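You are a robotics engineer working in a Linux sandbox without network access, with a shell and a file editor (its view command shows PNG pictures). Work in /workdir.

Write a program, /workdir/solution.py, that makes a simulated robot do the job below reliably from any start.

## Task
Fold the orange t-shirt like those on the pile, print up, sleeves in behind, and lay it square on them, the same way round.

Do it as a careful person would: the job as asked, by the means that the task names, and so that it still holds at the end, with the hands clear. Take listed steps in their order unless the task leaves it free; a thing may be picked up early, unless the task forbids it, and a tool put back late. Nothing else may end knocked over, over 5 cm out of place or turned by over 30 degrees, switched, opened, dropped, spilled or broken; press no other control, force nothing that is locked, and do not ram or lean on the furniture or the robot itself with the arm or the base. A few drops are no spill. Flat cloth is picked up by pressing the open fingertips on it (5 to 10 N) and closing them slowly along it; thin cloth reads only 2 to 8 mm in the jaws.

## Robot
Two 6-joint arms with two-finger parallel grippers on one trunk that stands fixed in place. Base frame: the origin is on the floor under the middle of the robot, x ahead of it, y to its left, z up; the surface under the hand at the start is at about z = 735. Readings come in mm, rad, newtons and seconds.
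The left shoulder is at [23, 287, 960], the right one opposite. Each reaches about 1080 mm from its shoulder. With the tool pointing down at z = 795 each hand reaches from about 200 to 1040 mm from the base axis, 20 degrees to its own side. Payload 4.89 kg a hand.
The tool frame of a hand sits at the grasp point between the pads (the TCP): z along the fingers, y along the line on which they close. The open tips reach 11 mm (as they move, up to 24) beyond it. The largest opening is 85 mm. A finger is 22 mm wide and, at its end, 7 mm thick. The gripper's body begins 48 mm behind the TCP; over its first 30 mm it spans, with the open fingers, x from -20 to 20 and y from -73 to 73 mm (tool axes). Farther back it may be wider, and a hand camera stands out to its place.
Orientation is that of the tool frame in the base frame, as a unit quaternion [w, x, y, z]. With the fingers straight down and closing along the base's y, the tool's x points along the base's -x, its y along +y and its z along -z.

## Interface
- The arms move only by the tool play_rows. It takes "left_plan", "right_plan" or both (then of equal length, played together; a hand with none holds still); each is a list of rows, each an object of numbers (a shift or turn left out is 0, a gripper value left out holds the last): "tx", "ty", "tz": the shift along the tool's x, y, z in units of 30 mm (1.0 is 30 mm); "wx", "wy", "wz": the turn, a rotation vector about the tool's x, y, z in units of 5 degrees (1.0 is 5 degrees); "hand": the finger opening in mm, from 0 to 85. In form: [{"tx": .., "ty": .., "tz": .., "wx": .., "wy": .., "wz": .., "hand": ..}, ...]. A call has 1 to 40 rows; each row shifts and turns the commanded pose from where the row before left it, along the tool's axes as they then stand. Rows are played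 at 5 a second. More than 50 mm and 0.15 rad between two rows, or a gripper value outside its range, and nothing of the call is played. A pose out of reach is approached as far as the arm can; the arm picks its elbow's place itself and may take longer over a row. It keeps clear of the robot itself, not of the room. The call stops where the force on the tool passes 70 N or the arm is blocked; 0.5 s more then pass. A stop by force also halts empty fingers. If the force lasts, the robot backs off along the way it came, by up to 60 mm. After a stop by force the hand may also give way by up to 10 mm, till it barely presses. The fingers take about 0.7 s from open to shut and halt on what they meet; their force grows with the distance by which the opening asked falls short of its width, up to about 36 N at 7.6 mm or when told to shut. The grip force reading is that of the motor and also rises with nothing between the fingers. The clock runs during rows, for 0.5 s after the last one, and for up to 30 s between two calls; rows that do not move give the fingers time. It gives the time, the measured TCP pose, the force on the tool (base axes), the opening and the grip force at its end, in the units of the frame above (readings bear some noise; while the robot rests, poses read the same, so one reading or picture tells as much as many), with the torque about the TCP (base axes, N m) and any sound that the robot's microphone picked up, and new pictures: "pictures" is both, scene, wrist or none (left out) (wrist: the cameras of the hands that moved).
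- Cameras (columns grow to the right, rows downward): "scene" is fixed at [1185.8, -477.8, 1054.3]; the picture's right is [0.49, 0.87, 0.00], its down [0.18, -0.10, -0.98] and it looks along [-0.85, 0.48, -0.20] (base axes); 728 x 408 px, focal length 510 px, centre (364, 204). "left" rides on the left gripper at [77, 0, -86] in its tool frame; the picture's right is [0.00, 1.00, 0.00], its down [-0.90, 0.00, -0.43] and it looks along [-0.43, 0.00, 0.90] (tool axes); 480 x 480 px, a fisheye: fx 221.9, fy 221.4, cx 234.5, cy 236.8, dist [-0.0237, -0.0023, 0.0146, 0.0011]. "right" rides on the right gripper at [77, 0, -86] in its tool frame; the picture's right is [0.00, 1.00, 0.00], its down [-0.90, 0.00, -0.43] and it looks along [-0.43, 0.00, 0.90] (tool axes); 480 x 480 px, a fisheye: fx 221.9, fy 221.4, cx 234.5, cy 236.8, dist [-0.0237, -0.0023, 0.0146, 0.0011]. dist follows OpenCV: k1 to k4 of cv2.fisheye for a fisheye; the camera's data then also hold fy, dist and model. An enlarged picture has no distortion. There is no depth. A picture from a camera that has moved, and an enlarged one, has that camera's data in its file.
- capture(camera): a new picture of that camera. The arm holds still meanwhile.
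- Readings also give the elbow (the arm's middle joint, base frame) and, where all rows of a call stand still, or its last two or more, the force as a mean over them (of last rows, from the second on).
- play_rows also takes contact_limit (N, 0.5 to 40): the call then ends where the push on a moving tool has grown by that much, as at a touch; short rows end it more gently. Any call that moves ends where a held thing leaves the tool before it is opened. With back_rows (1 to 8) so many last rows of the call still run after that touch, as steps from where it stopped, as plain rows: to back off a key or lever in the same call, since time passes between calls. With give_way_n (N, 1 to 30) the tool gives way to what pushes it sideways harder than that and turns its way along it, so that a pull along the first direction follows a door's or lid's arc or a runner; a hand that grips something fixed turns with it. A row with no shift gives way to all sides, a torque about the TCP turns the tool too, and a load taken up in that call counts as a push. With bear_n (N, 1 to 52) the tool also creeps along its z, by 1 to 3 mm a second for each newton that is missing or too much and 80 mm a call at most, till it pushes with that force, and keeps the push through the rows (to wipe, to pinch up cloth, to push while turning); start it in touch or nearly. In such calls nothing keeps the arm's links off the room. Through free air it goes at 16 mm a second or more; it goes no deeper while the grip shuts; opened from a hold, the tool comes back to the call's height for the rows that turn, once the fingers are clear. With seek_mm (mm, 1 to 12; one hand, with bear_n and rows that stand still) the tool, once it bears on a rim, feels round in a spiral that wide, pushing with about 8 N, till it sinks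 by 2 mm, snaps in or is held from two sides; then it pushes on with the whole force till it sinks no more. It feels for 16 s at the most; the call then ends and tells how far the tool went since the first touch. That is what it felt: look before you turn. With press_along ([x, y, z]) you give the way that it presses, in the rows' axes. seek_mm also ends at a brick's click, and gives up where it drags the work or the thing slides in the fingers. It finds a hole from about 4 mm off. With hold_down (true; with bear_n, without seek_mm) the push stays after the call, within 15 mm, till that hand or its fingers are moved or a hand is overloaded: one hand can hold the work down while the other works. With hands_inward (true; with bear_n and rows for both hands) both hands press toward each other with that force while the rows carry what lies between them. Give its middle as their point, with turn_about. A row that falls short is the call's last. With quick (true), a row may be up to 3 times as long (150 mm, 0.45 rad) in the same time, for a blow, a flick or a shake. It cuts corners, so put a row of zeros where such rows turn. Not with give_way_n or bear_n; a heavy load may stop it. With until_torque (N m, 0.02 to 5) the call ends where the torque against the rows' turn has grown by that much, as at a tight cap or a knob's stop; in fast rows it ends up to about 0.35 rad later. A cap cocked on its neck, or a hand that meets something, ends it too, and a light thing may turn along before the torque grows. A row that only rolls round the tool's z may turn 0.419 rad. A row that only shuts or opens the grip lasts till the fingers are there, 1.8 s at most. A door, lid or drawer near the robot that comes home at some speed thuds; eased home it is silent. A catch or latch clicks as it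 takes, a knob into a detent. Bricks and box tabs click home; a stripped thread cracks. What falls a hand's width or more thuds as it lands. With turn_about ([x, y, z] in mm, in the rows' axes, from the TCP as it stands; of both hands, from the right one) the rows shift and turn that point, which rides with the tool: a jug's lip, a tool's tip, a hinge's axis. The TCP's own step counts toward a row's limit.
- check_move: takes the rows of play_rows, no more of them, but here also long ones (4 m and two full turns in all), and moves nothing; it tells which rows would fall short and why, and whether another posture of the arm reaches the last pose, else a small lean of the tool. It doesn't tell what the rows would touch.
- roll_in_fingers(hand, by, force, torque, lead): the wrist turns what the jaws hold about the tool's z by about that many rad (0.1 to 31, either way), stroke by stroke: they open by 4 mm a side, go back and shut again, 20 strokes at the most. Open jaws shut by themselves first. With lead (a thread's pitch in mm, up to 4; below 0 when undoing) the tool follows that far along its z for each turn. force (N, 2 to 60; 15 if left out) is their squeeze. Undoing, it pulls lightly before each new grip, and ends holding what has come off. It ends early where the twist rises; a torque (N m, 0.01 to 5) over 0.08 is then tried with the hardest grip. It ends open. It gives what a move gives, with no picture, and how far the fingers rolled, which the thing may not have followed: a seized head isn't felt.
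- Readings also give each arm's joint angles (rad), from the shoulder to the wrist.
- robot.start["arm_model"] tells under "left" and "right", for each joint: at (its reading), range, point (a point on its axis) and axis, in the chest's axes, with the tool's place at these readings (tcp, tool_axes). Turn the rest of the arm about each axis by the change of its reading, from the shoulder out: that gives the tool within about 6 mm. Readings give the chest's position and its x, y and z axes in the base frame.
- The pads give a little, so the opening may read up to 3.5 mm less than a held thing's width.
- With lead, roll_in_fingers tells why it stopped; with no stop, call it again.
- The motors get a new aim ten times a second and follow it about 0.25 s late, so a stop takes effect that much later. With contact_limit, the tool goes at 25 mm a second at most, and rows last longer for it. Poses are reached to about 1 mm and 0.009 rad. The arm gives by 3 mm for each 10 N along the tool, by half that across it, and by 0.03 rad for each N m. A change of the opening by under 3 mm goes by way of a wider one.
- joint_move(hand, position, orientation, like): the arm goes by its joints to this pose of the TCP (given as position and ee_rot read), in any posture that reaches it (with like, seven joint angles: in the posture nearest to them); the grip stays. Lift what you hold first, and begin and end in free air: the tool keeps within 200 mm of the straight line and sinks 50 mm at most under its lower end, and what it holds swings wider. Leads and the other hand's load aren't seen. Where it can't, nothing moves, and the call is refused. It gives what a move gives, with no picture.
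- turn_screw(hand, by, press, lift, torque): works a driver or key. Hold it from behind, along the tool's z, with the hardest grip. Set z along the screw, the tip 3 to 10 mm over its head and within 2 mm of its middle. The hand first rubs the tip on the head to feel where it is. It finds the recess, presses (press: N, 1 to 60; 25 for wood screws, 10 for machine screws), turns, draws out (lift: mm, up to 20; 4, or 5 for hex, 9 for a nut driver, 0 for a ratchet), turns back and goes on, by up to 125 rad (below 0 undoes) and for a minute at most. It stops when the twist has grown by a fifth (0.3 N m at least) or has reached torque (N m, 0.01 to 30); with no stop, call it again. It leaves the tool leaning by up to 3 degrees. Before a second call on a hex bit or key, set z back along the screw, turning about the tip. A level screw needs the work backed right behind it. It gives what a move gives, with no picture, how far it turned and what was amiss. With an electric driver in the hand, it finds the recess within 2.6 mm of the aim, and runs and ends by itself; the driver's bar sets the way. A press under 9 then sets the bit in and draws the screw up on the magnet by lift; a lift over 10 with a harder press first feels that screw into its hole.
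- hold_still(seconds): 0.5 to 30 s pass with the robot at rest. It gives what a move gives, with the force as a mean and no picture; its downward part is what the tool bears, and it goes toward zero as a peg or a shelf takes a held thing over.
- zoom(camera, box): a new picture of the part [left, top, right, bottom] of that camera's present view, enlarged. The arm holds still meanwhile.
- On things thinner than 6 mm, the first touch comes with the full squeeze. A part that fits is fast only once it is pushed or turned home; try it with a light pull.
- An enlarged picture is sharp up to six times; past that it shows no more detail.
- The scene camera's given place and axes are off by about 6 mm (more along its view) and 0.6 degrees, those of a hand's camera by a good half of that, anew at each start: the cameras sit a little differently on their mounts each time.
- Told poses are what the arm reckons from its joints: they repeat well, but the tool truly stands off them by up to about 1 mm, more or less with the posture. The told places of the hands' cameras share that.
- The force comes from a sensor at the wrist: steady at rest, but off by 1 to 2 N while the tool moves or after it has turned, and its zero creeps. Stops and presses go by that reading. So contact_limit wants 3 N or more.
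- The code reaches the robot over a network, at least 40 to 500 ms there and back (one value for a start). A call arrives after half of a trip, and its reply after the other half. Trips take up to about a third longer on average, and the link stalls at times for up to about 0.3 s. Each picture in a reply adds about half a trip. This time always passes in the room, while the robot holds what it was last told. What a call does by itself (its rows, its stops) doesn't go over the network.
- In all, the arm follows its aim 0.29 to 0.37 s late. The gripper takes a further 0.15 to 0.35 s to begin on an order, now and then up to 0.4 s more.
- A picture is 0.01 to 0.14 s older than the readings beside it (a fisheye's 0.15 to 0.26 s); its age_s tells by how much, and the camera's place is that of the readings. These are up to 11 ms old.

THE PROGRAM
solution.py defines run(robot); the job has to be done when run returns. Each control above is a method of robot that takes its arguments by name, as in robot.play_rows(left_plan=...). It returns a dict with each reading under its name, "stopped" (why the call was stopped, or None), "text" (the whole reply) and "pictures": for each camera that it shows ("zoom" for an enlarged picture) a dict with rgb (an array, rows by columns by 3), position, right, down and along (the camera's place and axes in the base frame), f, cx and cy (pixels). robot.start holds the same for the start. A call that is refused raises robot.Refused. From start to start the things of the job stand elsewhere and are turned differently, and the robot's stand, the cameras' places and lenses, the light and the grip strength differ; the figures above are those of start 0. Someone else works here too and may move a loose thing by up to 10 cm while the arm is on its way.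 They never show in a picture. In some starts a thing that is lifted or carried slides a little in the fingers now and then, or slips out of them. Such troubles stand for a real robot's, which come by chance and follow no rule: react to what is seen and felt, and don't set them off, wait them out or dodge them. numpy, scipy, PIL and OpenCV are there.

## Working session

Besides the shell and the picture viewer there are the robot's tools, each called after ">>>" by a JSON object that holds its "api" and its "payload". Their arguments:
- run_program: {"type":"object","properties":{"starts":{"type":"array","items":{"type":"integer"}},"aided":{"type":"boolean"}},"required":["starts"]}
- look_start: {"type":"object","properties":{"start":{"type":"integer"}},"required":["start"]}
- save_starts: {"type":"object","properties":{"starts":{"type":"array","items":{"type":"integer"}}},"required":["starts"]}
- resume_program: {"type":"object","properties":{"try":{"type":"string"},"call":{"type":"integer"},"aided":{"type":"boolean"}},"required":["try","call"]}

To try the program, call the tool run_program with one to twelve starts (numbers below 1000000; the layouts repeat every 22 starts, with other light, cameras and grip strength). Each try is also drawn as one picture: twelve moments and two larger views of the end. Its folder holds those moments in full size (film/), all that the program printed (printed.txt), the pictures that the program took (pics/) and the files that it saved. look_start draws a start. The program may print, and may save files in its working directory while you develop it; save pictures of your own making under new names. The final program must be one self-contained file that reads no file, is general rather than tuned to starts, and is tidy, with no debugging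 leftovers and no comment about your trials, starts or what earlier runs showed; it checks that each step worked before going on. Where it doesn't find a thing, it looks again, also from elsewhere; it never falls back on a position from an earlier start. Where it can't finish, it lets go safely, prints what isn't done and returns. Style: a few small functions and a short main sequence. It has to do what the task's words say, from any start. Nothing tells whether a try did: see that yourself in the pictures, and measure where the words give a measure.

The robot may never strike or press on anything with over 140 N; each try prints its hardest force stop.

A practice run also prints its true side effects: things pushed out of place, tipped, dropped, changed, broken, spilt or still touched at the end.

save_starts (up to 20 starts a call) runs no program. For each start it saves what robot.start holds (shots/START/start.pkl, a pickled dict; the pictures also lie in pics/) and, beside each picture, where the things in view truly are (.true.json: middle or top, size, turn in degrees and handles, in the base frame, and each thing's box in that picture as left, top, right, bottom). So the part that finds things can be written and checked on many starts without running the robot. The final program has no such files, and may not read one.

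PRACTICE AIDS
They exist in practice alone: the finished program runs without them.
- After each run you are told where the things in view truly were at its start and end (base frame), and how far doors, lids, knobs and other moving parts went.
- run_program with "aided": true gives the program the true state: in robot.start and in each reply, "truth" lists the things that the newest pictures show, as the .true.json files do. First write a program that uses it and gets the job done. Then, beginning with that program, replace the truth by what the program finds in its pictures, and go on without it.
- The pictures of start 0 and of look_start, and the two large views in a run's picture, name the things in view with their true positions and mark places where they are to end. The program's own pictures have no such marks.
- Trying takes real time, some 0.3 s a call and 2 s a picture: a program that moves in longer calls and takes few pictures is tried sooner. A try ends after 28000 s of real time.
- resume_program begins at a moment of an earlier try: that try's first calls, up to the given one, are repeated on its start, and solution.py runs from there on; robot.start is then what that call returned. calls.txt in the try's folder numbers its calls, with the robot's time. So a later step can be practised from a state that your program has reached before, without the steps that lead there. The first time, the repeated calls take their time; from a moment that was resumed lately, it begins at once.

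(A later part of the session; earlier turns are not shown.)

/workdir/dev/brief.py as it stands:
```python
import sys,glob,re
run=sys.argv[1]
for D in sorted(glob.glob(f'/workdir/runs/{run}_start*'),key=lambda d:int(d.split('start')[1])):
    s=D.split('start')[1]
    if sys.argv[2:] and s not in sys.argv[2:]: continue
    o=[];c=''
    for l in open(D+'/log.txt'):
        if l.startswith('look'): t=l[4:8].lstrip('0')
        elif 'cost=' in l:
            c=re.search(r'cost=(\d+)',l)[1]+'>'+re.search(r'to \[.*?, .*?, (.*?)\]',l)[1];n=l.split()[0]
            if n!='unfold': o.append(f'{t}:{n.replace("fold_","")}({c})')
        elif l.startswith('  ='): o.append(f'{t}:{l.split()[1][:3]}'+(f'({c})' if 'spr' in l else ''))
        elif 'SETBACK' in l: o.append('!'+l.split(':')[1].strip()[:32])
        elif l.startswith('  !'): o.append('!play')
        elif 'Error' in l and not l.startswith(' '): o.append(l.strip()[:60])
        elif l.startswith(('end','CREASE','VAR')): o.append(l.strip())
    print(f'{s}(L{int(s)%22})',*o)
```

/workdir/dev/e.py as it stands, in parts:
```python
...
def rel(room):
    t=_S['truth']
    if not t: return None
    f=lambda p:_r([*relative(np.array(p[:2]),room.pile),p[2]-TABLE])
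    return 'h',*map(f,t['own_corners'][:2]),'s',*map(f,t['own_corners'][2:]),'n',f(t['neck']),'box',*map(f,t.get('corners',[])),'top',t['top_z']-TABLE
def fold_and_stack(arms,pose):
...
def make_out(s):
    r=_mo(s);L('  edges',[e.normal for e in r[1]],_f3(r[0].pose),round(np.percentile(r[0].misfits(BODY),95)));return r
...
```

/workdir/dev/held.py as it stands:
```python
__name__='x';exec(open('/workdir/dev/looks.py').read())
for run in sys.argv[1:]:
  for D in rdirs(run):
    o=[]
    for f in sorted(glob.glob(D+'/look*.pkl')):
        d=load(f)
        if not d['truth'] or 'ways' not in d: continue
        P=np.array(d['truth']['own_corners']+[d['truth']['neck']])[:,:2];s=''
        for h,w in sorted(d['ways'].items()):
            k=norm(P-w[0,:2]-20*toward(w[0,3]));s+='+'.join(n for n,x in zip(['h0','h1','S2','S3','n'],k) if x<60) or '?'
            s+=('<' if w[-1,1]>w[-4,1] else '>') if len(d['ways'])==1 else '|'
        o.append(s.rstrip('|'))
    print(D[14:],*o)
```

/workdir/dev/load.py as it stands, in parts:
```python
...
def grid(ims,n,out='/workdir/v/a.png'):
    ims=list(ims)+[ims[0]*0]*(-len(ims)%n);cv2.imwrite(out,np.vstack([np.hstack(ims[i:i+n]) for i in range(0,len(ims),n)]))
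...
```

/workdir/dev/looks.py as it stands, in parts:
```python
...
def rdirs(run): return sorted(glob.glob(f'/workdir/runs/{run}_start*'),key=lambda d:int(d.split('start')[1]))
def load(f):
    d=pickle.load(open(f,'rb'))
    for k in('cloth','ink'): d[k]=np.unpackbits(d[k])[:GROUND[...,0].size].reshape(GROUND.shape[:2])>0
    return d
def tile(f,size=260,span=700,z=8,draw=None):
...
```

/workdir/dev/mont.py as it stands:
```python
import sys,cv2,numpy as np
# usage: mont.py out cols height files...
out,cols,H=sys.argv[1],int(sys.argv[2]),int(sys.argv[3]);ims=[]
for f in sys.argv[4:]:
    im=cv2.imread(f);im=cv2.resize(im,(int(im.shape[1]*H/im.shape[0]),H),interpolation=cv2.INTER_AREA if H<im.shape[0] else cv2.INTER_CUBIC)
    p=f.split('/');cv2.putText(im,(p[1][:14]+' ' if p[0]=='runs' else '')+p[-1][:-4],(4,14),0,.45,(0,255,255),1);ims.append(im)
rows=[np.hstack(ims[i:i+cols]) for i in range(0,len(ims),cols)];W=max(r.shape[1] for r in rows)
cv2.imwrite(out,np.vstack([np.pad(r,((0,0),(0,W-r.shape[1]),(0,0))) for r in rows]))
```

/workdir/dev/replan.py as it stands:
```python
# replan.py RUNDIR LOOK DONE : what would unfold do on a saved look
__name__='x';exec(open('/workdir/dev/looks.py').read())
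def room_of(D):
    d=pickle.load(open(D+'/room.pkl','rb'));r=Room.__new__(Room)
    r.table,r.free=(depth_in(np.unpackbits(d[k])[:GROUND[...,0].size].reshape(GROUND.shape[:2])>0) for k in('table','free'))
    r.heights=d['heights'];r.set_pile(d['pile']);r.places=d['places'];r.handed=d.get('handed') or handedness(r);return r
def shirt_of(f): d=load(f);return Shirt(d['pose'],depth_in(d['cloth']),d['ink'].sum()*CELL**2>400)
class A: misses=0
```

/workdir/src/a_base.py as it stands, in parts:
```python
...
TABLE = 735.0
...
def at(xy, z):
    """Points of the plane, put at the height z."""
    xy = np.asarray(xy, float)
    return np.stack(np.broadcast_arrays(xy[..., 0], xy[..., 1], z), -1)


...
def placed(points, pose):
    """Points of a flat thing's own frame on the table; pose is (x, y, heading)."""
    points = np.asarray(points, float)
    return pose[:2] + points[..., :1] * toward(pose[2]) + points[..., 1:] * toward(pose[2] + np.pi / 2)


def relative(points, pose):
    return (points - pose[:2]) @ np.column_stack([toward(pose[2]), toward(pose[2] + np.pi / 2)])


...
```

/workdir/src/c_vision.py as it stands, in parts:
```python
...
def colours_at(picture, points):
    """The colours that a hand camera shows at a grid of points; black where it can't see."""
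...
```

>>> {"api": "run_program", "payload": {"starts": [154,159,166,162,157,161,175,155,163,167,158,174], "aided": true}}

```text
start 154: the program ran to its end; ended at 828 s after 278 calls; force stops 0; side effects: none; picture: runs/044_start154/film.png
truly, at the start (base frame, mm): orange t-shirt middle [796.0, -135.0, 765.0], its own corners (two of the hem, then the upper outer ends) [[747.0, -71.0, 737.0], [770.0, -151.0, 740.0], [735.0, -196.0, 736.0], [806.0, -30.0, 736.0]], the middle of its top edge [860.0, -214.0, 744.0], 17% lying open; folded orange t-shirt middle [584.0, -417.0, 766.0], turned -143.0 degrees; folded orange t-shirt middle [587.0, -426.0, 745.0], turned -145.0 degrees
truly, at the end (base frame, mm): orange t-shirt middle [836.0, -108.0, 751.0], its own corners (two of the hem, then the upper outer ends) [[949.0, -312.0, 737.0], [842.0, -195.0, 776.0], [884.0, 160.0, 744.0], [823.0, -283.0, 744.0]], the middle of its top edge [841.0, -65.0, 776.0], 34% lying open
Looking again: the fingers caught no cloth
Starting over: the shirt won't lie flat

start 159: the program ran to its end; ended at 781 s after 262 calls; force stops 0; side effects: none; picture: runs/044_start159/film.png
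truly, at the start (base frame, mm): orange t-shirt middle [722.0, 80.0, 765.0], its own corners (two of the hem, then the upper outer ends) [[713.0, 160.0, 737.0], [691.0, 80.0, 740.0], [638.0, 61.0, 736.0], [786.0, 164.0, 736.0]], the middle of its top edge [734.0, -21.0, 744.0], 18% lying open; folded orange t-shirt middle [521.0, -242.0, 766.0], turned -136.0 degrees; folded orange t-shirt middle [529.0, -246.0, 745.0], turned -138.0 degrees
truly, at the end (base frame, mm): orange t-shirt middle [784.0, -27.0, 739.0], its own corners (two of the hem, then the upper outer ends) [[1033.0, -207.0, 737.0], [726.0, -311.0, 738.0], [502.0, -12.0, 746.0], [948.0, 109.0, 758.0]], the middle of its top edge [709.0, 169.0, 737.0], 93% lying open
Starting over: the hands can't get there

start 166: the program ran to its end; ended at 837 s after 279 calls; force stops 0; side effects: none; picture: runs/044_start166/film.png
truly, at the start (base frame, mm): orange t-shirt middle [795.0, -36.0, 765.0], its own corners (two of the hem, then the upper outer ends) [[716.0, -23.0, 737.0], [787.0, -66.0, 740.0], [792.0, -122.0, 736.0], [732.0, 47.0, 736.0]], the middle of its top edge [896.0, -51.0, 744.0], 18% lying open; aluminium knob middle [640.0, 420.0, 743.0], turned -90.0 degrees; folded orange t-shirt middle [831.0, -369.0, 766.0], turned -83.0 degrees; folded orange t-shirt middle [843.0, -359.0, 745.0], turned -85.0 degrees
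truly, at the end (base frame, mm): orange t-shirt middle [733.0, 158.0, 753.0], its own corners (two of the hem, then the upper outer ends) [[659.0, 38.0, 737.0], [686.0, -45.0, 739.0], [672.0, 301.0, 736.0], [724.0, 360.0, 754.0]], the middle of its top edge [831.0, 186.0, 749.0], 30% lying open
Starting over: the shirt won't lie flat

start 162: the program ran to its end; ended at 402 s after 166 calls; force stops 0; side effects: none; picture: runs/044_start162/film.png
truly, at the start (base frame, mm): orange t-shirt middle [489.0, 542.0, 765.0], its own corners (two of the hem, then the upper outer ends) [[417.0, 577.0, 737.0], [473.0, 516.0, 740.0], [461.0, 460.0, 736.0], [451.0, 640.0, 736.0]], the middle of its top edge [582.0, 499.0, 744.0], 18% lying open; folded orange t-shirt middle [470.0, 192.0, 766.0], turned -72.0 degrees; folded orange t-shirt middle [479.0, 205.0, 745.0], turned -75.0 degrees
truly, at the end (base frame, mm): orange t-shirt middle [476.0, 198.0, 793.0], its own corners (two of the hem, then the upper outer ends) [[558.0, 242.0, 794.0], [620.0, 146.0, 751.0], [613.0, 211.0, 775.0], [487.0, 205.0, 797.0]], the middle of its top edge [562.0, 251.0, 796.0], 26% lying open; folded orange t-shirt middle [470.0, 192.0, 766.0], turned -72.0 degrees; folded orange t-shirt middle [479.0, 205.0, 745.0], turned -75.0 degrees

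start 157: the program ran to its end; ended at 361 s after 146 calls; force stops 0; side effects: none; picture: runs/044_start157/film.png
truly, at the start (base frame, mm): orange t-shirt middle [797.0, -26.0, 765.0], its own corners (two of the hem, then the upper outer ends) [[764.0, 47.0, 737.0], [768.0, -36.0, 740.0], [723.0, -71.0, 736.0], [831.0, 73.0, 736.0]], the middle of its top edge [841.0, -119.0, 744.0], 18% lying open; folded orange t-shirt middle [645.0, -224.0, 766.0], turned -136.0 degrees; folded orange t-shirt middle [653.0, -229.0, 745.0], turned -139.0 degrees
truly, at the end (base frame, mm): orange t-shirt middle [635.0, -214.0, 792.0], its own corners (two of the hem, then the upper outer ends) [[708.0, -317.0, 785.0], [668.0, -302.0, 787.0], [651.0, -254.0, 790.0], [802.0, -237.0, 761.0]], the middle of its top edge [695.0, -270.0, 791.0], 25% lying open; folded orange t-shirt middle [645.0, -224.0, 766.0], turned -136.0 degrees; folded orange t-shirt middle [653.0, -229.0, 745.0], turned -139.0 degrees

start 161: the program ran to its end; ended at 787 s after 266 calls; force stops 0; side effects: none; picture: runs/044_start161/film.png
truly, at the start (base frame, mm): orange t-shirt middle [770.0, 67.0, 765.0], its own corners (two of the hem, then the upper outer ends) [[690.0, 76.0, 737.0], [762.0, 37.0, 740.0], [770.0, -20.0, 736.0], [702.0, 147.0, 736.0]], the middle of its top edge [871.0, 56.0, 744.0], 18% lying open; folded orange t-shirt middle [721.0, -161.0, 766.0], turned -90.0 degrees; folded orange t-shirt middle [730.0, -158.0, 745.0], turned -93.0 degrees; aluminium knob middle [640.0, 520.0, 743.0], turned -90.0 degrees; copper dome tweeter middle [715.0, 550.0, 744.0], turned -90.0 degrees; felt damper middle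 [715.0, 610.0, 755.0], turned -90.0 degrees
truly, at the end (base frame, mm): orange t-shirt middle [987.0, -45.0, 752.0], its own corners (two of the hem, then the upper outer ends) [[1025.0, -288.0, 737.0], [958.0, -111.0, 737.0], [946.0, 118.0, 767.0], [1054.0, -125.0, 739.0]], the middle of its top edge [1034.0, -54.0, 761.0], 38% lying open
Starting over: the shirt won't lie flat

start 175: the program ran to its end; ended at 463 s after 185 calls; force stops 0; side effects: none; picture: runs/044_start175/film.png
truly, at the start (base frame, mm): orange t-shirt middle [801.0, -36.0, 765.0], its own corners (two of the hem, then the upper outer ends) [[728.0, -2.0, 737.0], [785.0, -63.0, 740.0], [774.0, -118.0, 736.0], [763.0, 61.0, 736.0]], the middle of its top edge [894.0, -78.0, 744.0], 18% lying open; aluminium knob middle [640.0, 420.0, 743.0], turned -90.0 degrees; folded orange t-shirt middle [842.0, -327.0, 766.0], turned -66.0 degrees; folded orange t-shirt middle [850.0, -317.0, 745.0], turned -69.0 degrees; copper dome tweeter middle [715.0, 450.0, 744.0], turned -90.0 degrees
truly, at the end (base frame, mm): orange t-shirt middle [843.0, -336.0, 796.0], its own corners (two of the hem, then the upper outer ends) [[968.0, -250.0, 768.0], [956.0, -330.0, 789.0], [954.0, -353.0, 782.0], [932.0, -295.0, 795.0]], the middle of its top edge [917.0, -408.0, 812.0], 23% lying open; folded orange t-shirt middle [842.0, -327.0, 766.0], turned -66.0 degrees; folded orange t-shirt middle [850.0, -317.0, 745.0], turned -69.0 degrees

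start 155: the program ran to its end; ended at 447 s after 168 calls; force stops 0; side effects: none; picture: runs/044_start155/film.png
truly, at the start (base frame, mm): orange t-shirt middle [661.0, -32.0, 765.0], its own corners (two of the hem, then the upper outer ends) [[583.0, -13.0, 737.0], [651.0, -61.0, 740.0], [652.0, -117.0, 736.0], [603.0, 56.0, 736.0]], the middle of its top edge [761.0, -53.0, 744.0], 18% lying open; folded orange t-shirt middle [654.0, -336.0, 766.0], turned -76.0 degrees; aluminium knob middle [540.0, 420.0, 743.0], turned -90.0 degrees; copper dome tweeter middle [615.0, 450.0, 744.0], turned -90.0 degrees; folded orange t-shirt middle [664.0, -323.0, 745.0], turned -79.0 degrees; felt damper middle [615.0, 510.0, 755.0], turned -90.0 degrees; walnut front plate middle [745.0, 470.0, 745.0], turned -88.0 degrees
truly, at the end (base frame, mm): orange t-shirt middle [647.0, -331.0, 793.0], its own corners (two of the hem, then the upper outer ends) [[741.0, -300.0, 801.0], [757.0, -335.0, 785.0], [725.0, -365.0, 785.0], [667.0, -301.0, 788.0]], the middle of its top edge [760.0, -288.0, 810.0], 23% lying open; folded orange t-shirt middle [653.0, -336.0, 766.0], turned -76.0 degrees; folded orange t-shirt middle [664.0, -323.0, 745.0], turned -79.0 degrees

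start 163: the program ran to its end; ended at 832 s after 277 calls; force stops 0; side effects: none; picture: runs/044_start163/film.png
truly, at the start (base frame, mm): orange t-shirt middle [696.0, -87.0, 765.0], its own corners (two of the hem, then the upper outer ends) [[616.0, -96.0, 737.0], [696.0, -117.0, 740.0], [716.0, -171.0, 736.0], [612.0, -24.0, 736.0]], the middle of its top edge [797.0, -73.0, 744.0], 18% lying open; folded orange t-shirt middle [664.0, -391.0, 766.0], turned -80.0 degrees; folded orange t-shirt middle [675.0, -379.0, 745.0], turned -83.0 degrees; copper dome tweeter middle [615.0, 350.0, 744.0], turned -90.0 degrees; aluminium knob middle [540.0, 320.0, 743.0], turned -90.0 degrees; walnut front plate middle [745.0, 370.0, 745.0], turned -88.0 degrees; felt damper middle [615.0, 410.0, 755.0], turned -90.0 degrees; leaflet middle [939.0, 430.0, 868.0], turned -90.0 degrees
truly, at the end (base frame, mm): orange t-shirt middle [712.0, -26.0, 740.0], its own corners (two of the hem, then the upper outer ends) [[476.0, 156.0, 737.0], [777.0, 252.0, 741.0], [928.0, -70.0, 736.0], [522.0, -161.0, 736.0]], the middle of its top edge [782.0, -225.0, 737.0], 91% lying open
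Looking again: the fingers caught no cloth
Looking again: the fingers caught no cloth
Starting over: the shirt doesn't lie as it should

start 167: the program ran to its end; ended at 377 s after 159 calls; force stops 0; side effects: none; picture: runs/044_start167/film.png
truly, at the start (base frame, mm): orange t-shirt middle [697.0, 71.0, 765.0], its own corners (two of the hem, then the upper outer ends) [[677.0, 149.0, 737.0], [667.0, 67.0, 740.0], [616.0, 40.0, 736.0], [748.0, 163.0, 736.0]], the middle of its top edge [724.0, -27.0, 744.0], 17% lying open; folded orange t-shirt middle [468.0, -142.0, 766.0], turned -147.0 degrees; folded orange t-shirt middle [472.0, -152.0, 745.0], turned -149.0 degrees; aluminium knob middle [926.0, 445.0, 743.0], turned -135.0 degrees
truly, at the end (base frame, mm): orange t-shirt middle [451.0, -131.0, 793.0], its own corners (two of the hem, then the upper outer ends) [[496.0, -206.0, 790.0], [491.0, -206.0, 788.0], [415.0, -194.0, 791.0], [458.0, -190.0, 785.0]], the middle of its top edge [519.0, -248.0, 778.0], 27% lying open; folded orange t-shirt middle [468.0, -142.0, 766.0], turned -147.0 degrees; folded orange t-shirt middle [472.0, -152.0, 745.0], turned -149.0 degrees

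start 158: the program ran to its end; ended at 369 s after 150 calls; force stops 0; side effects: none; picture: runs/044_start158/film.png
truly, at the start (base frame, mm): orange t-shirt middle [498.0, 18.0, 765.0], its own corners (two of the hem, then the upper outer ends) [[420.0, 36.0, 737.0], [488.0, -11.0, 740.0], [490.0, -68.0, 736.0], [439.0, 105.0, 736.0]], the middle of its top edge [598.0, -2.0, 744.0], 18% lying open; folded orange t-shirt middle [479.0, -273.0, 766.0], turned -79.0 degrees; folded orange t-shirt middle [490.0, -261.0, 745.0], turned -82.0 degrees
truly, at the end (base frame, mm): orange t-shirt middle [472.0, -282.0, 793.0], its own corners (two of the hem, then the upper outer ends) [[622.0, -283.0, 767.0], [522.0, -327.0, 801.0], [514.0, -272.0, 806.0], [583.0, -140.0, 754.0]], the middle of its top edge [539.0, -364.0, 784.0], 26% lying open; folded orange t-shirt middle [484.0, -273.0, 766.0], turned -80.0 degrees; folded orange t-shirt middle [493.0, -260.0, 745.0], turned -82.0 degrees

start 174: the program ran to its end; ended at 408 s after 145 calls; force stops 0; side effects: none; picture: runs/044_start174/film.png
truly, at the start (base frame, mm): orange t-shirt middle [478.0, 19.0, 765.0], its own corners (two of the hem, then the upper outer ends) [[409.0, 61.0, 737.0], [458.0, -6.0, 740.0], [441.0, -60.0, 736.0], [450.0, 120.0, 736.0]], the middle of its top edge [565.0, -33.0, 744.0], 18% lying open; folded orange t-shirt middle [504.0, -329.0, 766.0], turned -63.0 degrees; folded orange t-shirt middle [511.0, -320.0, 745.0], turned -65.0 degrees; walnut front plate middle [545.0, 470.0, 745.0], turned -88.0 degrees; copper dome tweeter middle [415.0, 450.0, 744.0], turned -90.0 degrees; aluminium knob middle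 [340.0, 420.0, 743.0], turned -90.0 degrees; felt damper middle [415.0, 510.0, 755.0], turned -90.0 degrees
truly, at the end (base frame, mm): orange t-shirt middle [473.0, -313.0, 794.0], its own corners (two of the hem, then the upper outer ends) [[528.0, -239.0, 793.0], [573.0, -250.0, 791.0], [526.0, -323.0, 795.0], [459.0, -274.0, 796.0]], the middle of its top edge [563.0, -242.0, 788.0], 23% lying open; folded orange t-shirt middle [504.0, -329.0, 766.0], turned -63.0 degrees; folded orange t-shirt middle [511.0, -320.0, 745.0], turned -65.0 degrees
```

```bash
cd /workdir; python3 dev/brief.py 044; python3 dev/held.py 044; grep -E "VAR|FINAL|carry" runs/044_start{162,157,175,155,167,158,174}/log.txt | sed 's/runs.044_start//;s/.log.txt//;s/, /,/g' | awk -F: '{n[$1]++; if (n[$1]<=6 || $2 ~ /FINAL/) print}' ; python3 dev/mont.py v/a.png 7 250 $(for s in 162 157 175 155 167 158 174; do ls runs/044_start$s/top*.png | head -1; done) $(for s in 162 157 175 155 167 158 174; do ls runs/044_start$s/top*.png | tail -1; done)
```

```text
154(L0) VAR (1, 85, 27) 45:tra 74:tra 101:tra !the fingers caught no cloth 170:str 209:tra 243:tra 275:tra 302:str 338:tra 368:str 401:tra 429:str 465:str 499:tra 553:str 586:tra 637:str 672:spr(14>-18) 710:str 746:tra !the shirt won't lie flat VAR (1, 85, 27) 798:tra RuntimeError: time end real=2710
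155(L1) VAR (2, 85, 27) 51:tra 85:str !play !play 117:spr(5>12) 185:spr(5>6) 216:Non 219:side(0>4) 245:side(0>4) 274:in_half(1>4) 312:deliver(4>60) 355:deliver(2>13) 355:and_stack(0>13) RuntimeError: done end real=1823
157(L3) VAR (1, 85, 40) 29:tra 60:tra 93:str 126:spr(15>-18) 160:Non 163:side(5>-17) 195:side(0>-17) 228:in_half(3>-16) 266:deliver(0>-48) 266:and_stack(0>-48) RuntimeError: done end real=1574
158(L4) VAR (2, 70, 40) 52:tra 84:tra 116:str 149:spr(2>156) 188:Non 191:side(0>157) 223:side(0>158) 253:in_half(0>157) 289:deliver(1>8) 289:and_stack(0>8) RuntimeError: done end real=1574
159(L5) VAR (1, 70, 27) 54:tra 89:tra 118:str 152:tra 184:str 218:tra 256:str 287:spr(11>108) 323:spr(13>6) 369:spr(14>108) 407:Non 410:side(0>108) 439:side(1>107) !the hands can't get there VAR (1, 70, 27) 472:tra 502:str 533:tra 565:str 597:tra 651:str 681:tra 713:str 747:spr(10>108) RuntimeError: time end real=2733
161(L7) VAR (1, 70, 40) 34:tra 73:tra 101:str 138:tra 177:tra 204:tra 237:tra 272:str 305:tra 340:tra 375:str 410:spr(24>78) 468:str 506:tra 539:str 576:spr(22>78) 616:str 654:spr(19>-6) 697:spr(25>78) 739:tra !the shirt won't lie flat VAR (1, 70, 40) RuntimeError: time end real=2761
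162(L8) VAR (1, 70, 27) 27:tra 55:tra 83:str 120:tra 150:str 189:spr(11>96) 231:Non 233:side(0>96) 259:side(1>97) 288:in_half(3>96) 329:deliver(0>17) 329:and_stack(0>17) RuntimeError: done end real=1666
163(L9) VAR (2, 70, 27) 53:tra 89:tra !the fingers caught no cloth !the fingers caught no cloth 188:str 231:tra 266:str 299:tra 339:str 377:spr(4>12) 413:Non 417:side(0>12) 447:side(2>8) 478:in_half(1>5) !the shirt doesn't lie as it shou VAR (2, 70, 27) 520:tra 553:str 584:tra 619:str 650:tra 689:str 722:spr(7>174) 777:spr(7>-72) RuntimeError: time end real=2796
166(L12) VAR (1, 85, 27) 46:tra 82:tra 118:tra 154:str 184:tra 219:str 248:tra 280:str 315:spr(16>-180) 371:spr(9>12) 406:str 440:spr(17>-180) 474:str 510:spr(9>12) 545:str 578:tra 613:tra 646:str 676:tra 708:str !the shirt won't lie flat VAR (1, 85, 27) 741:tra 770:str 803:tra RuntimeError: time end real=2761
167(L13) VAR (2, 85, 40) 50:tra 83:tra 110:tra 136:str 166:spr(12>-42) 207:Non 210:side(1>-43) 235:side(0>-46) 260:in_half(3>-44) 295:deliver(4>-58) !play 295:and_stack(0>-58) RuntimeError: done end real=1670
174(L20) VAR (2, 85, 27) 56:tra 96:str 128:spr(1>168) 168:spr(1>168) 204:Non 208:side(0>165) 243:side(0>165) 272:in_half(1>164) 311:deliver(1>26) 311:and_stack(0>26) RuntimeError: done end real=1751
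175(L21) VAR (1, 85, 40) 41:tra 74:tra 113:str 144:tra 181:tra 217:str 246:spr(13>6) 281:Non 285:side(1>6) 313:side(1>6) 346:in_half(2>5) 385:deliver(0>23) 385:and_stack(0>23) RuntimeError: done end real=2013
044_start154 S3< h1+S2< n< n|h1 n|h1 ?< h1< n< n|h1 ?< ?|? S2< S2|S3 S2|h0 S3< S3|h1 S3> h1|S3 ?|? S2|h0 h1+S3< ?<
044_start155 S3< S3|h1 ?|? h1|h0 S2|h1 h0|S3 h1|h0 ?|? ?>
044_start157 S3< S2< S2|h0+S3 ?|? S2|h1 h0|S3 h1|h0 ?<
044_start158 S3> h1+S2> h0|S2 ?|? S2|h1 S3|h0 h1|h0 ?>
044_start159 S3< h1< h1|? n< n|h0 S2< S2|h0 ?|? ?|? h1|h0 S2|h1 S3|h0 ?< ?|n ?< ?|h1 h0+S2< h0|S2 S3> h1|S3 ?|?
044_start161 S3< h1< h1|S3 ?< h0< ?< h0< ?|? n< h0< h0|S2 ?|? ?|h0 S2< S2|h0 ?|h1 h1|S3 ?|h0 ?|? ?<
044_start162 S3> S2> S3|S2 h1> S3|h1 ?|? S2|h1 S3|h0 h1|? ?>
044_start163 S3< h1< h1|? h1|? h1|? ?< ?|h0 S2< S2|h0 ?|? S2|h1 h0|S3 ?|h1 S2< S2|h0+S3 h0< h0|n S3< S3|h1 ?|? ?|?
044_start166 S3< h1+S2< h0< h0|? S2+n< n|h0 S2< S2|h0 ?|? ?|? S2|h0 S2|? S2|h0 S2|? S2|h0 ?< h0+h1< h0|S2 ?< ?|S2+n ?< ?|n S2+S3<
044_start167 S3< S2< S3< S3|h1 ?|? h1|S2 h0|S3 ?|? ?<
044_start174 S3< S3|h1 ?|? h0|h1 S2|h1 S3|h0 h0|? ?>
044_start175 S3< h1< h1|S3+n S3+n< h1+S2< S2|h0+S3 ?|? S2|h1 h0|S3 ?|? ?>
162:VAR (1,70,27)
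162:   carry h [184,7,4] [176,-62,1] s [237,-56,1] [186,0,89] n [190,9,2]
162:   carry h [162,11,16] [159,-74,2] s [216,-52,1] [118,1,86] n [171,5,2]
162:   carry h [154,12,30] [148,-76,1] s [197,-52,3] [89,0,77] n [157,7,12]
162:   carry h [101,14,59] [129,-81,33] s [142,-39,35] [21,0,62] n [113,9,45]
162:FINAL h [102,14,59] [129,-81,32] s [141,-40,35] [21,1,62] n [114,9,45] box [-112,75,60] [-65,-77,58] [124,-88,42] [119,83,47] top 93.0
162:FINAL h [103,24,59] [133,-87,16] s [146,-22,40] [24,10,62] n [109,31,61] box [-115,66,51] [-61,-71,59] [129,-96,21] [97,109,55] top 94.0
157:VAR (1,85,40)
157:   carry h [140,-20,2] [182,-26,20] s [185,-13,71] [160,101,1] n [195,23,18]
157:   carry h [143,-23,3] [143,-35,26] s [123,-14,67] [152,108,1] n [152,20,24]
157:   carry h [142,-16,3] [136,-35,37] s [100,-14,63] [147,105,2] n [143,21,36]
157:   carry h [122,-17,43] [84,-39,50] s [41,-19,57] [122,101,28] n [89,17,56]
157:FINAL h [122,-17,43] [85,-40,49] s [41,-19,57] [122,101,27] n [89,17,56] box [-120,32,65] [-121,-87,56] [112,-75,68] [111,121,27] top 106.0
157:FINAL h [112,-15,50] [74,-34,52] s [27,-14,55] [116,109,26] n [68,7,56] box [-134,-82,51] [84,-82,77] [113,116,20] [-120,47,61] top 106.0
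175:VAR (1,85,40)
175:   carry h [145,46,4] [118,-33,44] s [202,-47,57] [183,-33,41] n [223,-29,18]
175:   carry h [139,46,3] [112,-27,43] s [137,-49,63] [139,-32,48] n [164,-33,32]
175:   carry h [138,45,2] [109,-26,43] s [113,-50,66] [124,-33,58] n [156,-36,54]
175:   carry h [135,59,44] [104,-28,43] s [49,-48,65] [62,-27,59] n [90,-31,74]
175:FINAL h [136,58,43] [104,-28,43] s [51,-49,64] [63,-27,58] n [91,-30,73] box [-91,85,52] [-93,-70,62] [98,-95,72] [136,58,43] top 112.0
175:FINAL h [147,19,33] [105,-50,54] s [94,-70,47] [96,-8,60] n [39,-107,77] box [-140,-24,70] [26,-131,43] [147,19,33] [-61,81,55] top 87.0
155:VAR (2,85,27)
155:   carry h [157,8,21] [181,-43,21] s [185,-55,68] [174,24,94] n [225,15,1]
155:   carry h [139,12,29] [136,-51,28] s [114,-58,63] [96,25,87] n [182,8,9]
155:   carry h [130,19,47] [128,-51,39] s [92,-58,58] [61,26,66] n [161,15,17]
155:   carry h [83,21,58] [83,-55,47] s [45,-63,51] [15,29,50] n [120,10,45]
155:FINAL h [83,20,57] [85,-54,47] s [45,-63,51] [15,29,50] n [121,9,45] box [-121,84,56] [-119,-84,68] [116,-92,49] [108,91,54] top 80.0
155:FINAL h [94,14,66] [102,-23,50] s [64,-46,50] [22,30,53] n [115,22,75] box [-124,80,60] [-109,-85,52] [123,-71,56] [106,80,66] top 98.0
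167:VAR (2,85,40)
167:   carry h [161,8,28] [164,-20,27] s [195,-61,99] [177,-25,64] n [209,5,2]
167:   carry h [129,8,29] [136,-20,34] s [123,-60,91] [114,-26,57] n [180,10,2]
167:   carry h [120,7,45] [122,-21,51] s [82,-61,79] [92,-28,52] n [159,10,2]
167:   carry h [82,12,46] [84,-22,55] s [27,-63,60] [51,-26,51] n [126,17,42]
167:FINAL h [82,12,46] [84,-22,55] s [27,-63,60] [51,-26,51] n [126,17,41] box [-111,-89,76] [119,-73,55] [94,119,49] [-127,83,61] top 83.0
167:FINAL h [67,-9,55] [64,-13,53] s [14,-71,56] [33,-33,50] n [115,-12,43] box [-136,-83,59] [87,-105,59] [97,98,55] [-127,77,57] top 85.0
158:VAR (2,70,40)
158:   carry h [179,-11,40] [167,-11,33] s [202,50,67] [181,-1,154] n [216,9,5]
158:   carry h [126,-8,56] [127,-10,46] s [109,51,65] [77,-4,147] n [148,15,8]
158:   carry h [102,-6,57] [107,-9,50] s [88,54,57] [14,-3,109] n [143,16,20]
158:   carry h [60,-4,54] [68,-10,52] s [42,57,59] [-52,-5,53] n [102,18,43]
158:FINAL h [60,-4,54] [68,-10,51] s [42,57,59] [-52,-5,53] n [102,18,43] box [-134,87,61] [-126,-82,60] [105,-76,54] [92,92,50] top 84.0
158:FINAL h [145,-28,32] [40,-58,66] s [39,-2,71] [126,119,19] n [51,-97,49] box [-147,-32,45] [12,-135,37] [145,-28,32] [117,127,36] top 88.0
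174:VAR (2,85,27)
174:   carry h [172,25,21] [176,-28,10] s [190,-45,102] [189,33,101] n [199,-7,2]
174:   carry h [139,26,27] [152,-35,29] s [110,-46,103] [109,32,96] n [171,-24,6]
174:   carry h [129,26,38] [141,-33,38] s [69,-46,84] [70,32,77] n [151,-21,11]
174:   carry h [84,31,49] [92,-28,54] s [6,-44,57] [11,35,58] n [116,-15,43]
174:FINAL h [84,31,48] [92,-28,53] s [6,-44,57] [11,35,58] n [117,-15,43] box [-115,88,67] [-120,-83,49] [111,-97,48] [112,97,51] top 77.0
174:FINAL h [63,70,58] [99,40,56] s [25,-5,60] [-14,68,61] n [94,52,53] box [-138,42,40] [-86,-84,55] [120,-27,58] [56,149,41] top 85.0
```

View /workdir/v/a.png

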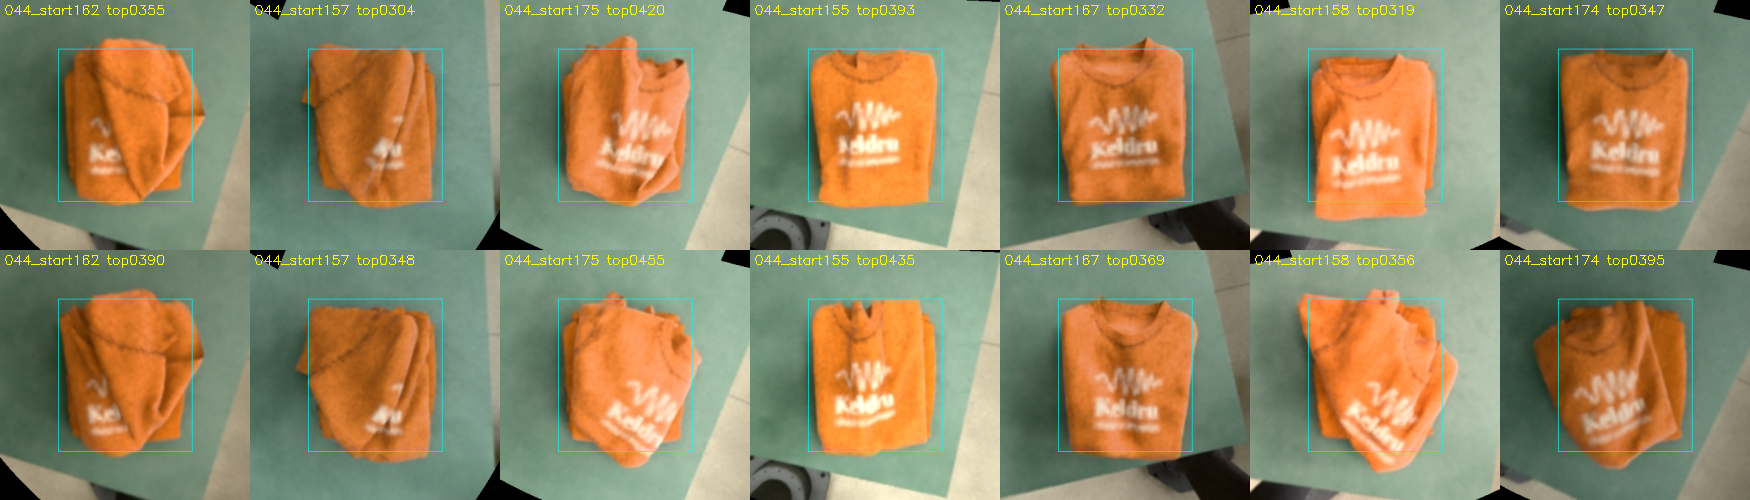

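```bash
cd /workdir; python3 dev/looks.py 044 0:10 10 190 720 154 161 166 159 163 175
```

```text
(no output)
```

View /workdir/v/a.png

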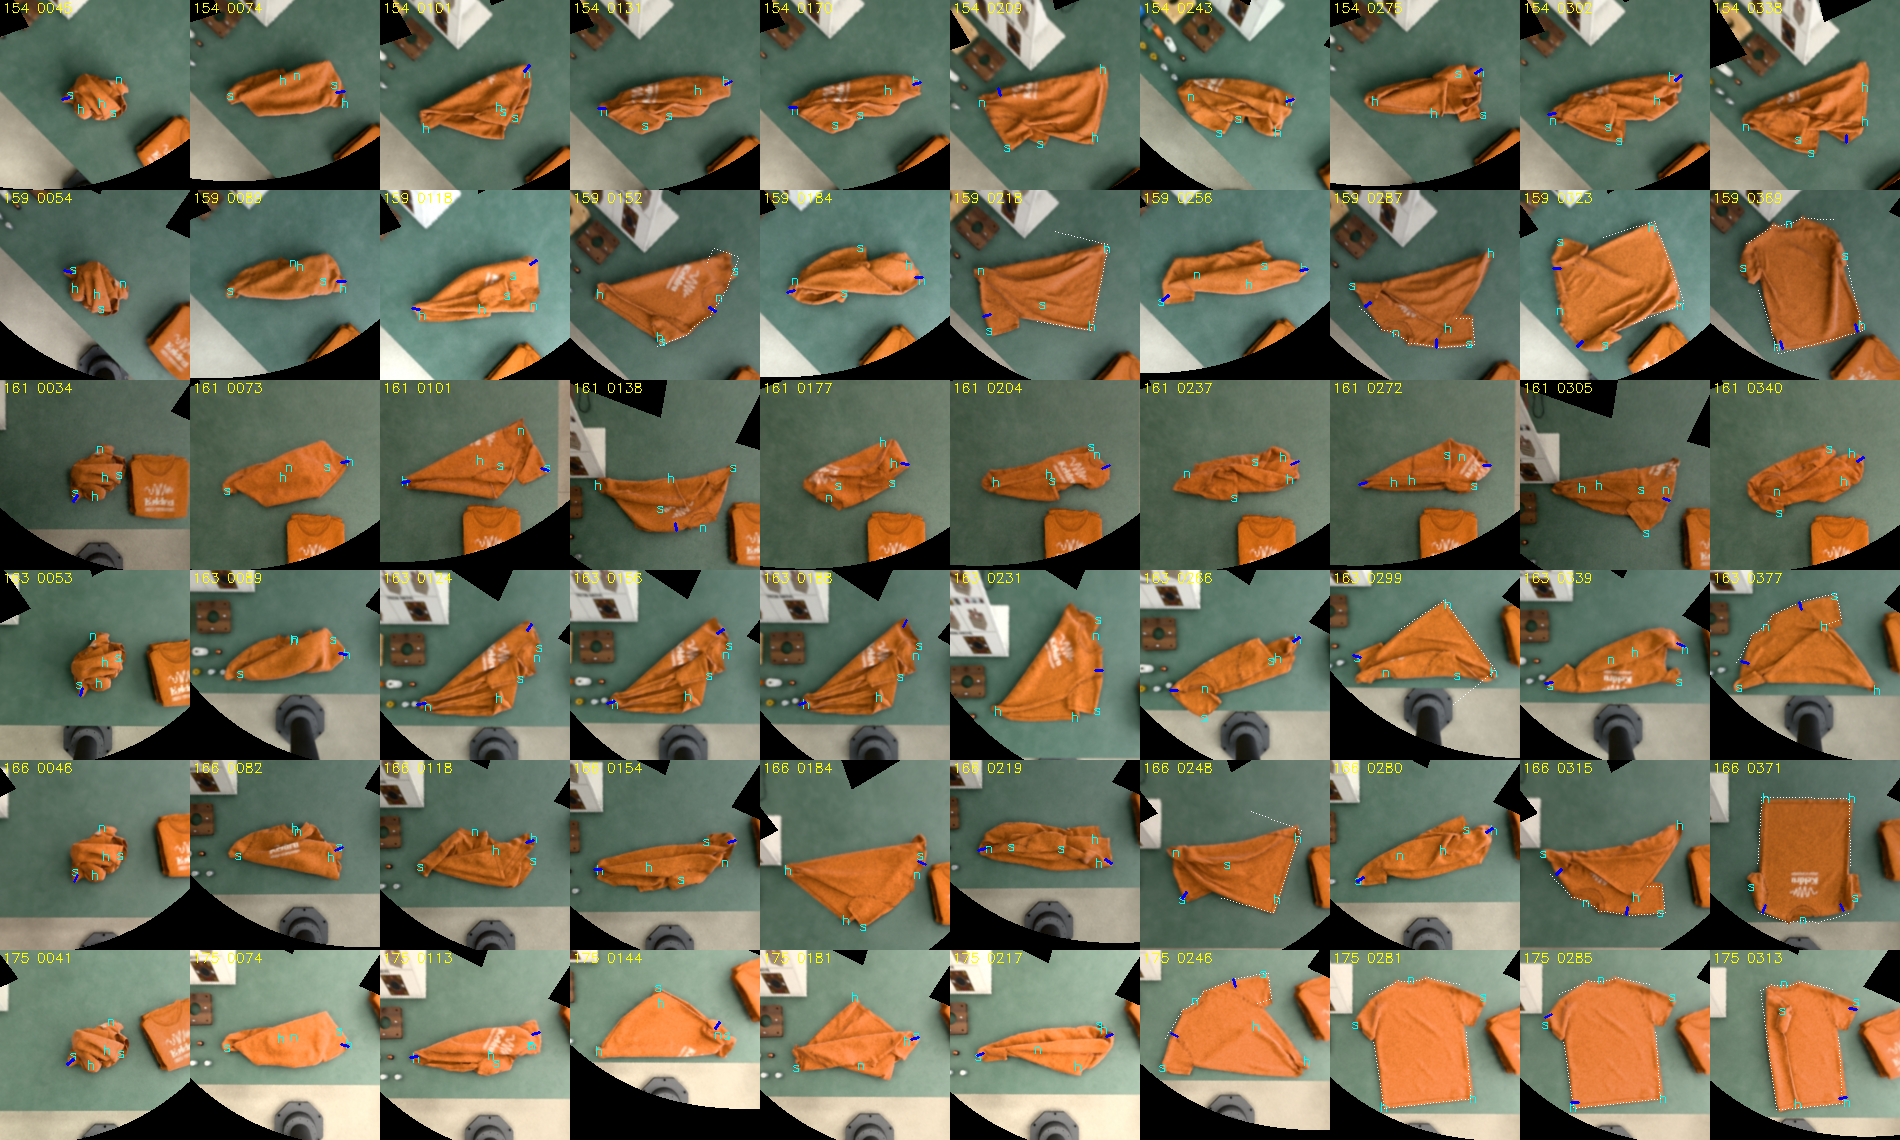

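```bash
cd /workdir && python3 - <<'E'
__name__='x';exec(open('/workdir/dev/looks.py').read())
ims=[]
for s,sl in ((154,slice(11,21)),(161,slice(10,20)),(166,slice(10,20)),(159,slice(10,14)),(163,slice(11,17))):
    ims+=[tile(f,190,720) for f in sorted(glob.glob(f'/workdir/runs/044_start{s}/look*.pkl'))[sl]]
grid(ims,10)
E
grep -h "  !" runs/044_start*/log.txt | cut -c1-330; grep -h -B3 "caught no" runs/044_start*/log.txt | grep -v look | cut -c1-200
```

```text
  ! play None ['right hand out of reach, approached as far as the arm can: row 23 (row 23: the arm would meet the other arm; short by 19.0 mm and 0.017 rad)'] [([726, 28, 1148], [0.358, 0.752, 0.0, 0.506, 1.251, 1.574, -0.173], 85.3), ([768, -120, 1069], [0.319, 0.656, 0.0, 0.923, 1.646, 1.869, 0.848], 85.3)]
  ! play None ['right hand out of reach, approached as far as the arm can: row 4 (row 4: the arm would meet the other arm; short by 14.0 mm and 0.0 rad)'] [([767, 70, 1148], [0.291, 0.834, 0.0, 0.356, 1.185, 1.574, -0.239], 85.3), ([736, -71, 1039], [0.403, 0.63, 0.0, 1.054, 1.768, 1.899, 0.909], 85.3)]
  ! play None ["left hand out of reach, approached as far as the arm can: row 6 (row 6: the arm would meet the robot's body; short by 16.0 mm and 0.052 rad)"] [([460, -6, 817], [0.831, 0.62, 0.0, 1.758, 2.162, 2.243, 0.34], 6.7), ([340, -94, 820], [1.075, 0.817, 0.0, 2.183, 3.917, 2.164, 1.614], 6.4)]
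  = trail
  unfold t=131 cpu=39 cost=1.7 to [853, -91, 24] l[829, 103] tilt [0, 23] r[918, -351] tilt [0, 52]
  SETBACK in pinch : the fingers caught no cloth
--
  = trail
  unfold t=125 cpu=55 cost=1.4 to [640, 10, -180] r[820, -75] tilt [0, 17] l[541, 313] tilt [0, 23]
  SETBACK in pinch : the fingers caught no cloth
  unfold t=156 cpu=61 cost=1.4 to [660, 10, -180] r[798, -79] tilt [0, 17] l[540, 311] tilt [0, 27]
  SETBACK in pinch : the fingers caught no cloth
```

View /workdir/v/a.png

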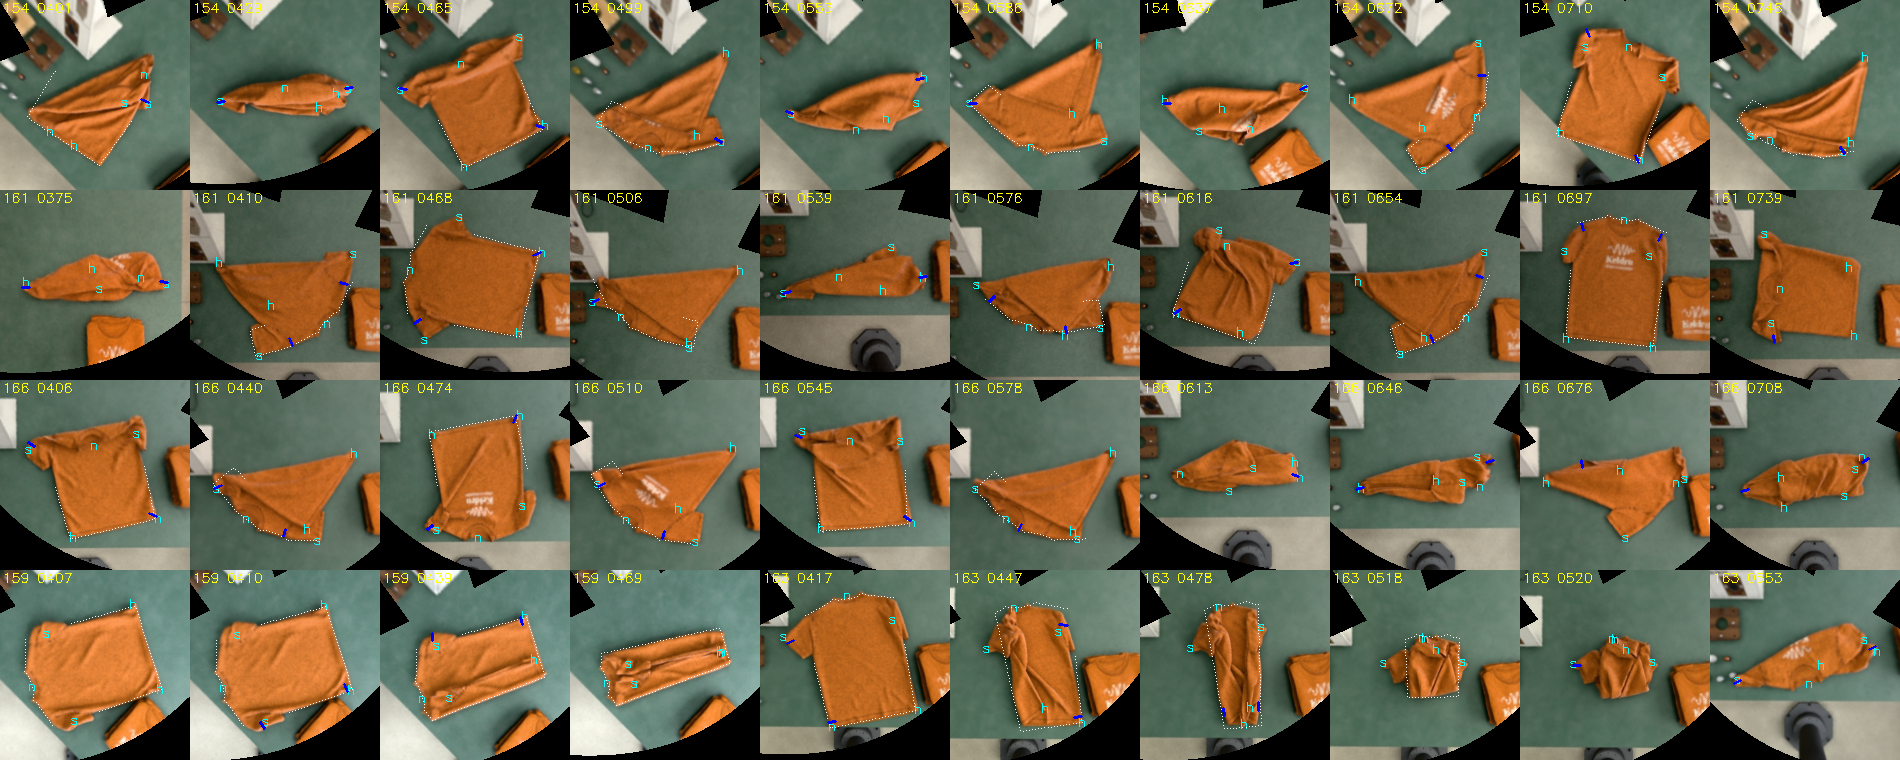

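```bash
cd /workdir && cat > /tmp/k1.py <<'E'
exec(open('/workdir/dev/replan.py').read())
out=[];fs=[f for run in ('039','040','043','044') for D in rdirs(run) for f in sorted(glob.glob(D+'/look*.pkl'))]
k=int(sys.argv[1])
for i,f in enumerate(fs):
    if i%2!=k or i==0: continue
    d=load(f);p=load(fs[i-1]) if fs[i-1][:-12]==f[:-12] else {}
    if not d['truth'] or len(p.get('ways',{}))!=2 or max(w[:,2].max() for w in p['ways'].values())<350: continue
    sh,e=make_out(shirt_of(f));out.append((f,sh.pose,[x.normal for x in e],sh.printed,[w[-1,:2] for w in p['ways'].values()]))
pickle.dump(out,open(f'/tmp/K{k}.pkl','wb'))
E
export OMP_NUM_THREADS=1 OPENBLAS_NUM_THREADS=1; time (python3 /tmp/k1.py 0 & python3 /tmp/k1.py 1; wait); grep -A22 look0417 runs/044_start163/log.txt | cut -c1-150; ls runs/044_start163/pics | wc -l; grep -n capture runs/044_start163/calls.txt | awk '{print NR, $2}' | tr '\n' ';' | cut -c300-700
```

```text
look0417 real=1725 area=173 ink=0 (0.94, 757.0)
   fit [718, -65, 12] mean/90/95/max [3, 7, 9, 11] 96
  fold_side t=417 cpu=95 cost=0.6 to [718, -65, 12] r[478, 29] tilt [0, 37] l[785, 187] tilt [15, 33]
   drift [-4 10]
   pinched [4.4, 2.1]
look0447 real=1788 area=113 ink=0 (0.63, 786.0)
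   fit [730, -78, 8] mean/90/95/max [10, 21, 26, 39] 
  fold_side t=448 cpu=97 cost=2.2 to [730, -78, 8] r[891, -192] tilt [0, 37] l[536, -247] tilt [15, 27]
   pinched [3.2, 3.2]
look0478 real=1841 area=81 ink=0 (0.46, 785.0)
   fit [733, -87, 5] mean/90/95/max [10, 23, 25, 51] 
  fold_in_half t=479 cpu=101 cost=1.7 to [735, -87, 5] r[589, -167] tilt [0, 24] l[569, -37] tilt [15, 16]
   drift [4 8]
   pinched [2.1, 0.8]
pile [660, -395, 7]
look0518 real=2009 area=48 ink=0 (0.28, 794.0)
   fit [763, -96, 1] mean/90/95/max [11, 27, 36, 55] 
  SETBACK in recognise : the shirt doesn't lie as it should
VAR (2, 70, 27)
look0520 real=2012 area=50 ink=0 (0.28, 794.0)
  edges [] [730, -50, 12] 178
  unfold t=520 cpu=105 cost=0.4 to [604, 82, 108] r[766, 63] tilt [0, 17]
   pinched [4.4]
144
7 417.5;38 425.0;39 425.4;40 448.0;41 457.6;42 458.0;43 479.0;44 488.6;45 489.0;46 515.0;47 518.4;48 520.5;49 526.8;50 553.4;51 564.1;52 564.5;53 584.9;54 593.7;55 619.9;56 628.9;57 629.3;58 651.0;59 660.9;60 689.3;61 699.9;62 700.3;63 722.3;64 754.1;65 754.5;66 777.9;67 801.8;68 802.1;69 831.6;
real	0m56.275s
user	1m46.363s
sys	0m0.523s
```

```bash
cd /workdir && cat > /tmp/k2.py <<'E'
exec(open('/workdir/dev/replan.py').read())
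K=pickle.load(open('/tmp/K0.pkl','rb'))+pickle.load(open('/tmp/K1.pkl','rb'));K.sort(key=first)
up,dn=[],[]
for f,pose,e,pr,held in K:
    if 25 not in e: continue
    d=load(f);c=np.array(d['truth']['own_corners'])[:,:2];y=relative(c[2:],pose)[:,1]
    P=placed(np.moveaxis(np.mgrid[260:130:-1,100:-100:-1],0,-1),pose)
    im=np.uint8(np.moveaxis(colours_at(d['pic'],at(P,TABLE+5)),0,-1))[...,::-1].copy()
    cv2.putText(im,f.split('start')[1].replace('/look',' ')[:-4]+(' P' if pr else ''),(2,10),0,.35,(0,255,255))
    (dn if y[0]>y[1] else up).append((pr,im))
print(len(up),sum(p for p,_ in up),len(dn),sum(p for p,_ in dn))
ims=[i for p,i in up if not p][:16]+[i for p,i in up if p][-8:]+[i for p,i in dn][-8:]
grid(ims,8,'/tmp/n.png')
grid([tile(f'/workdir/runs/044_start163/look{n}.pkl',400,640) for n in ('0417','0447','0478')]+[tile('/workdir/runs/044_start163/look0124.pkl',400,640)],4,'/tmp/m.png')
cv2.imwrite('/workdir/v/a.png',np.vstack([cv2.imread('/tmp/n.png'),cv2.imread('/tmp/m.png')]))
print(load('/workdir/runs/044_start163/look0417.pkl')['ways'])
E
python3 /tmp/k2.py | cut -c1-100 | head -1
```

```text
47 34 117 0
```

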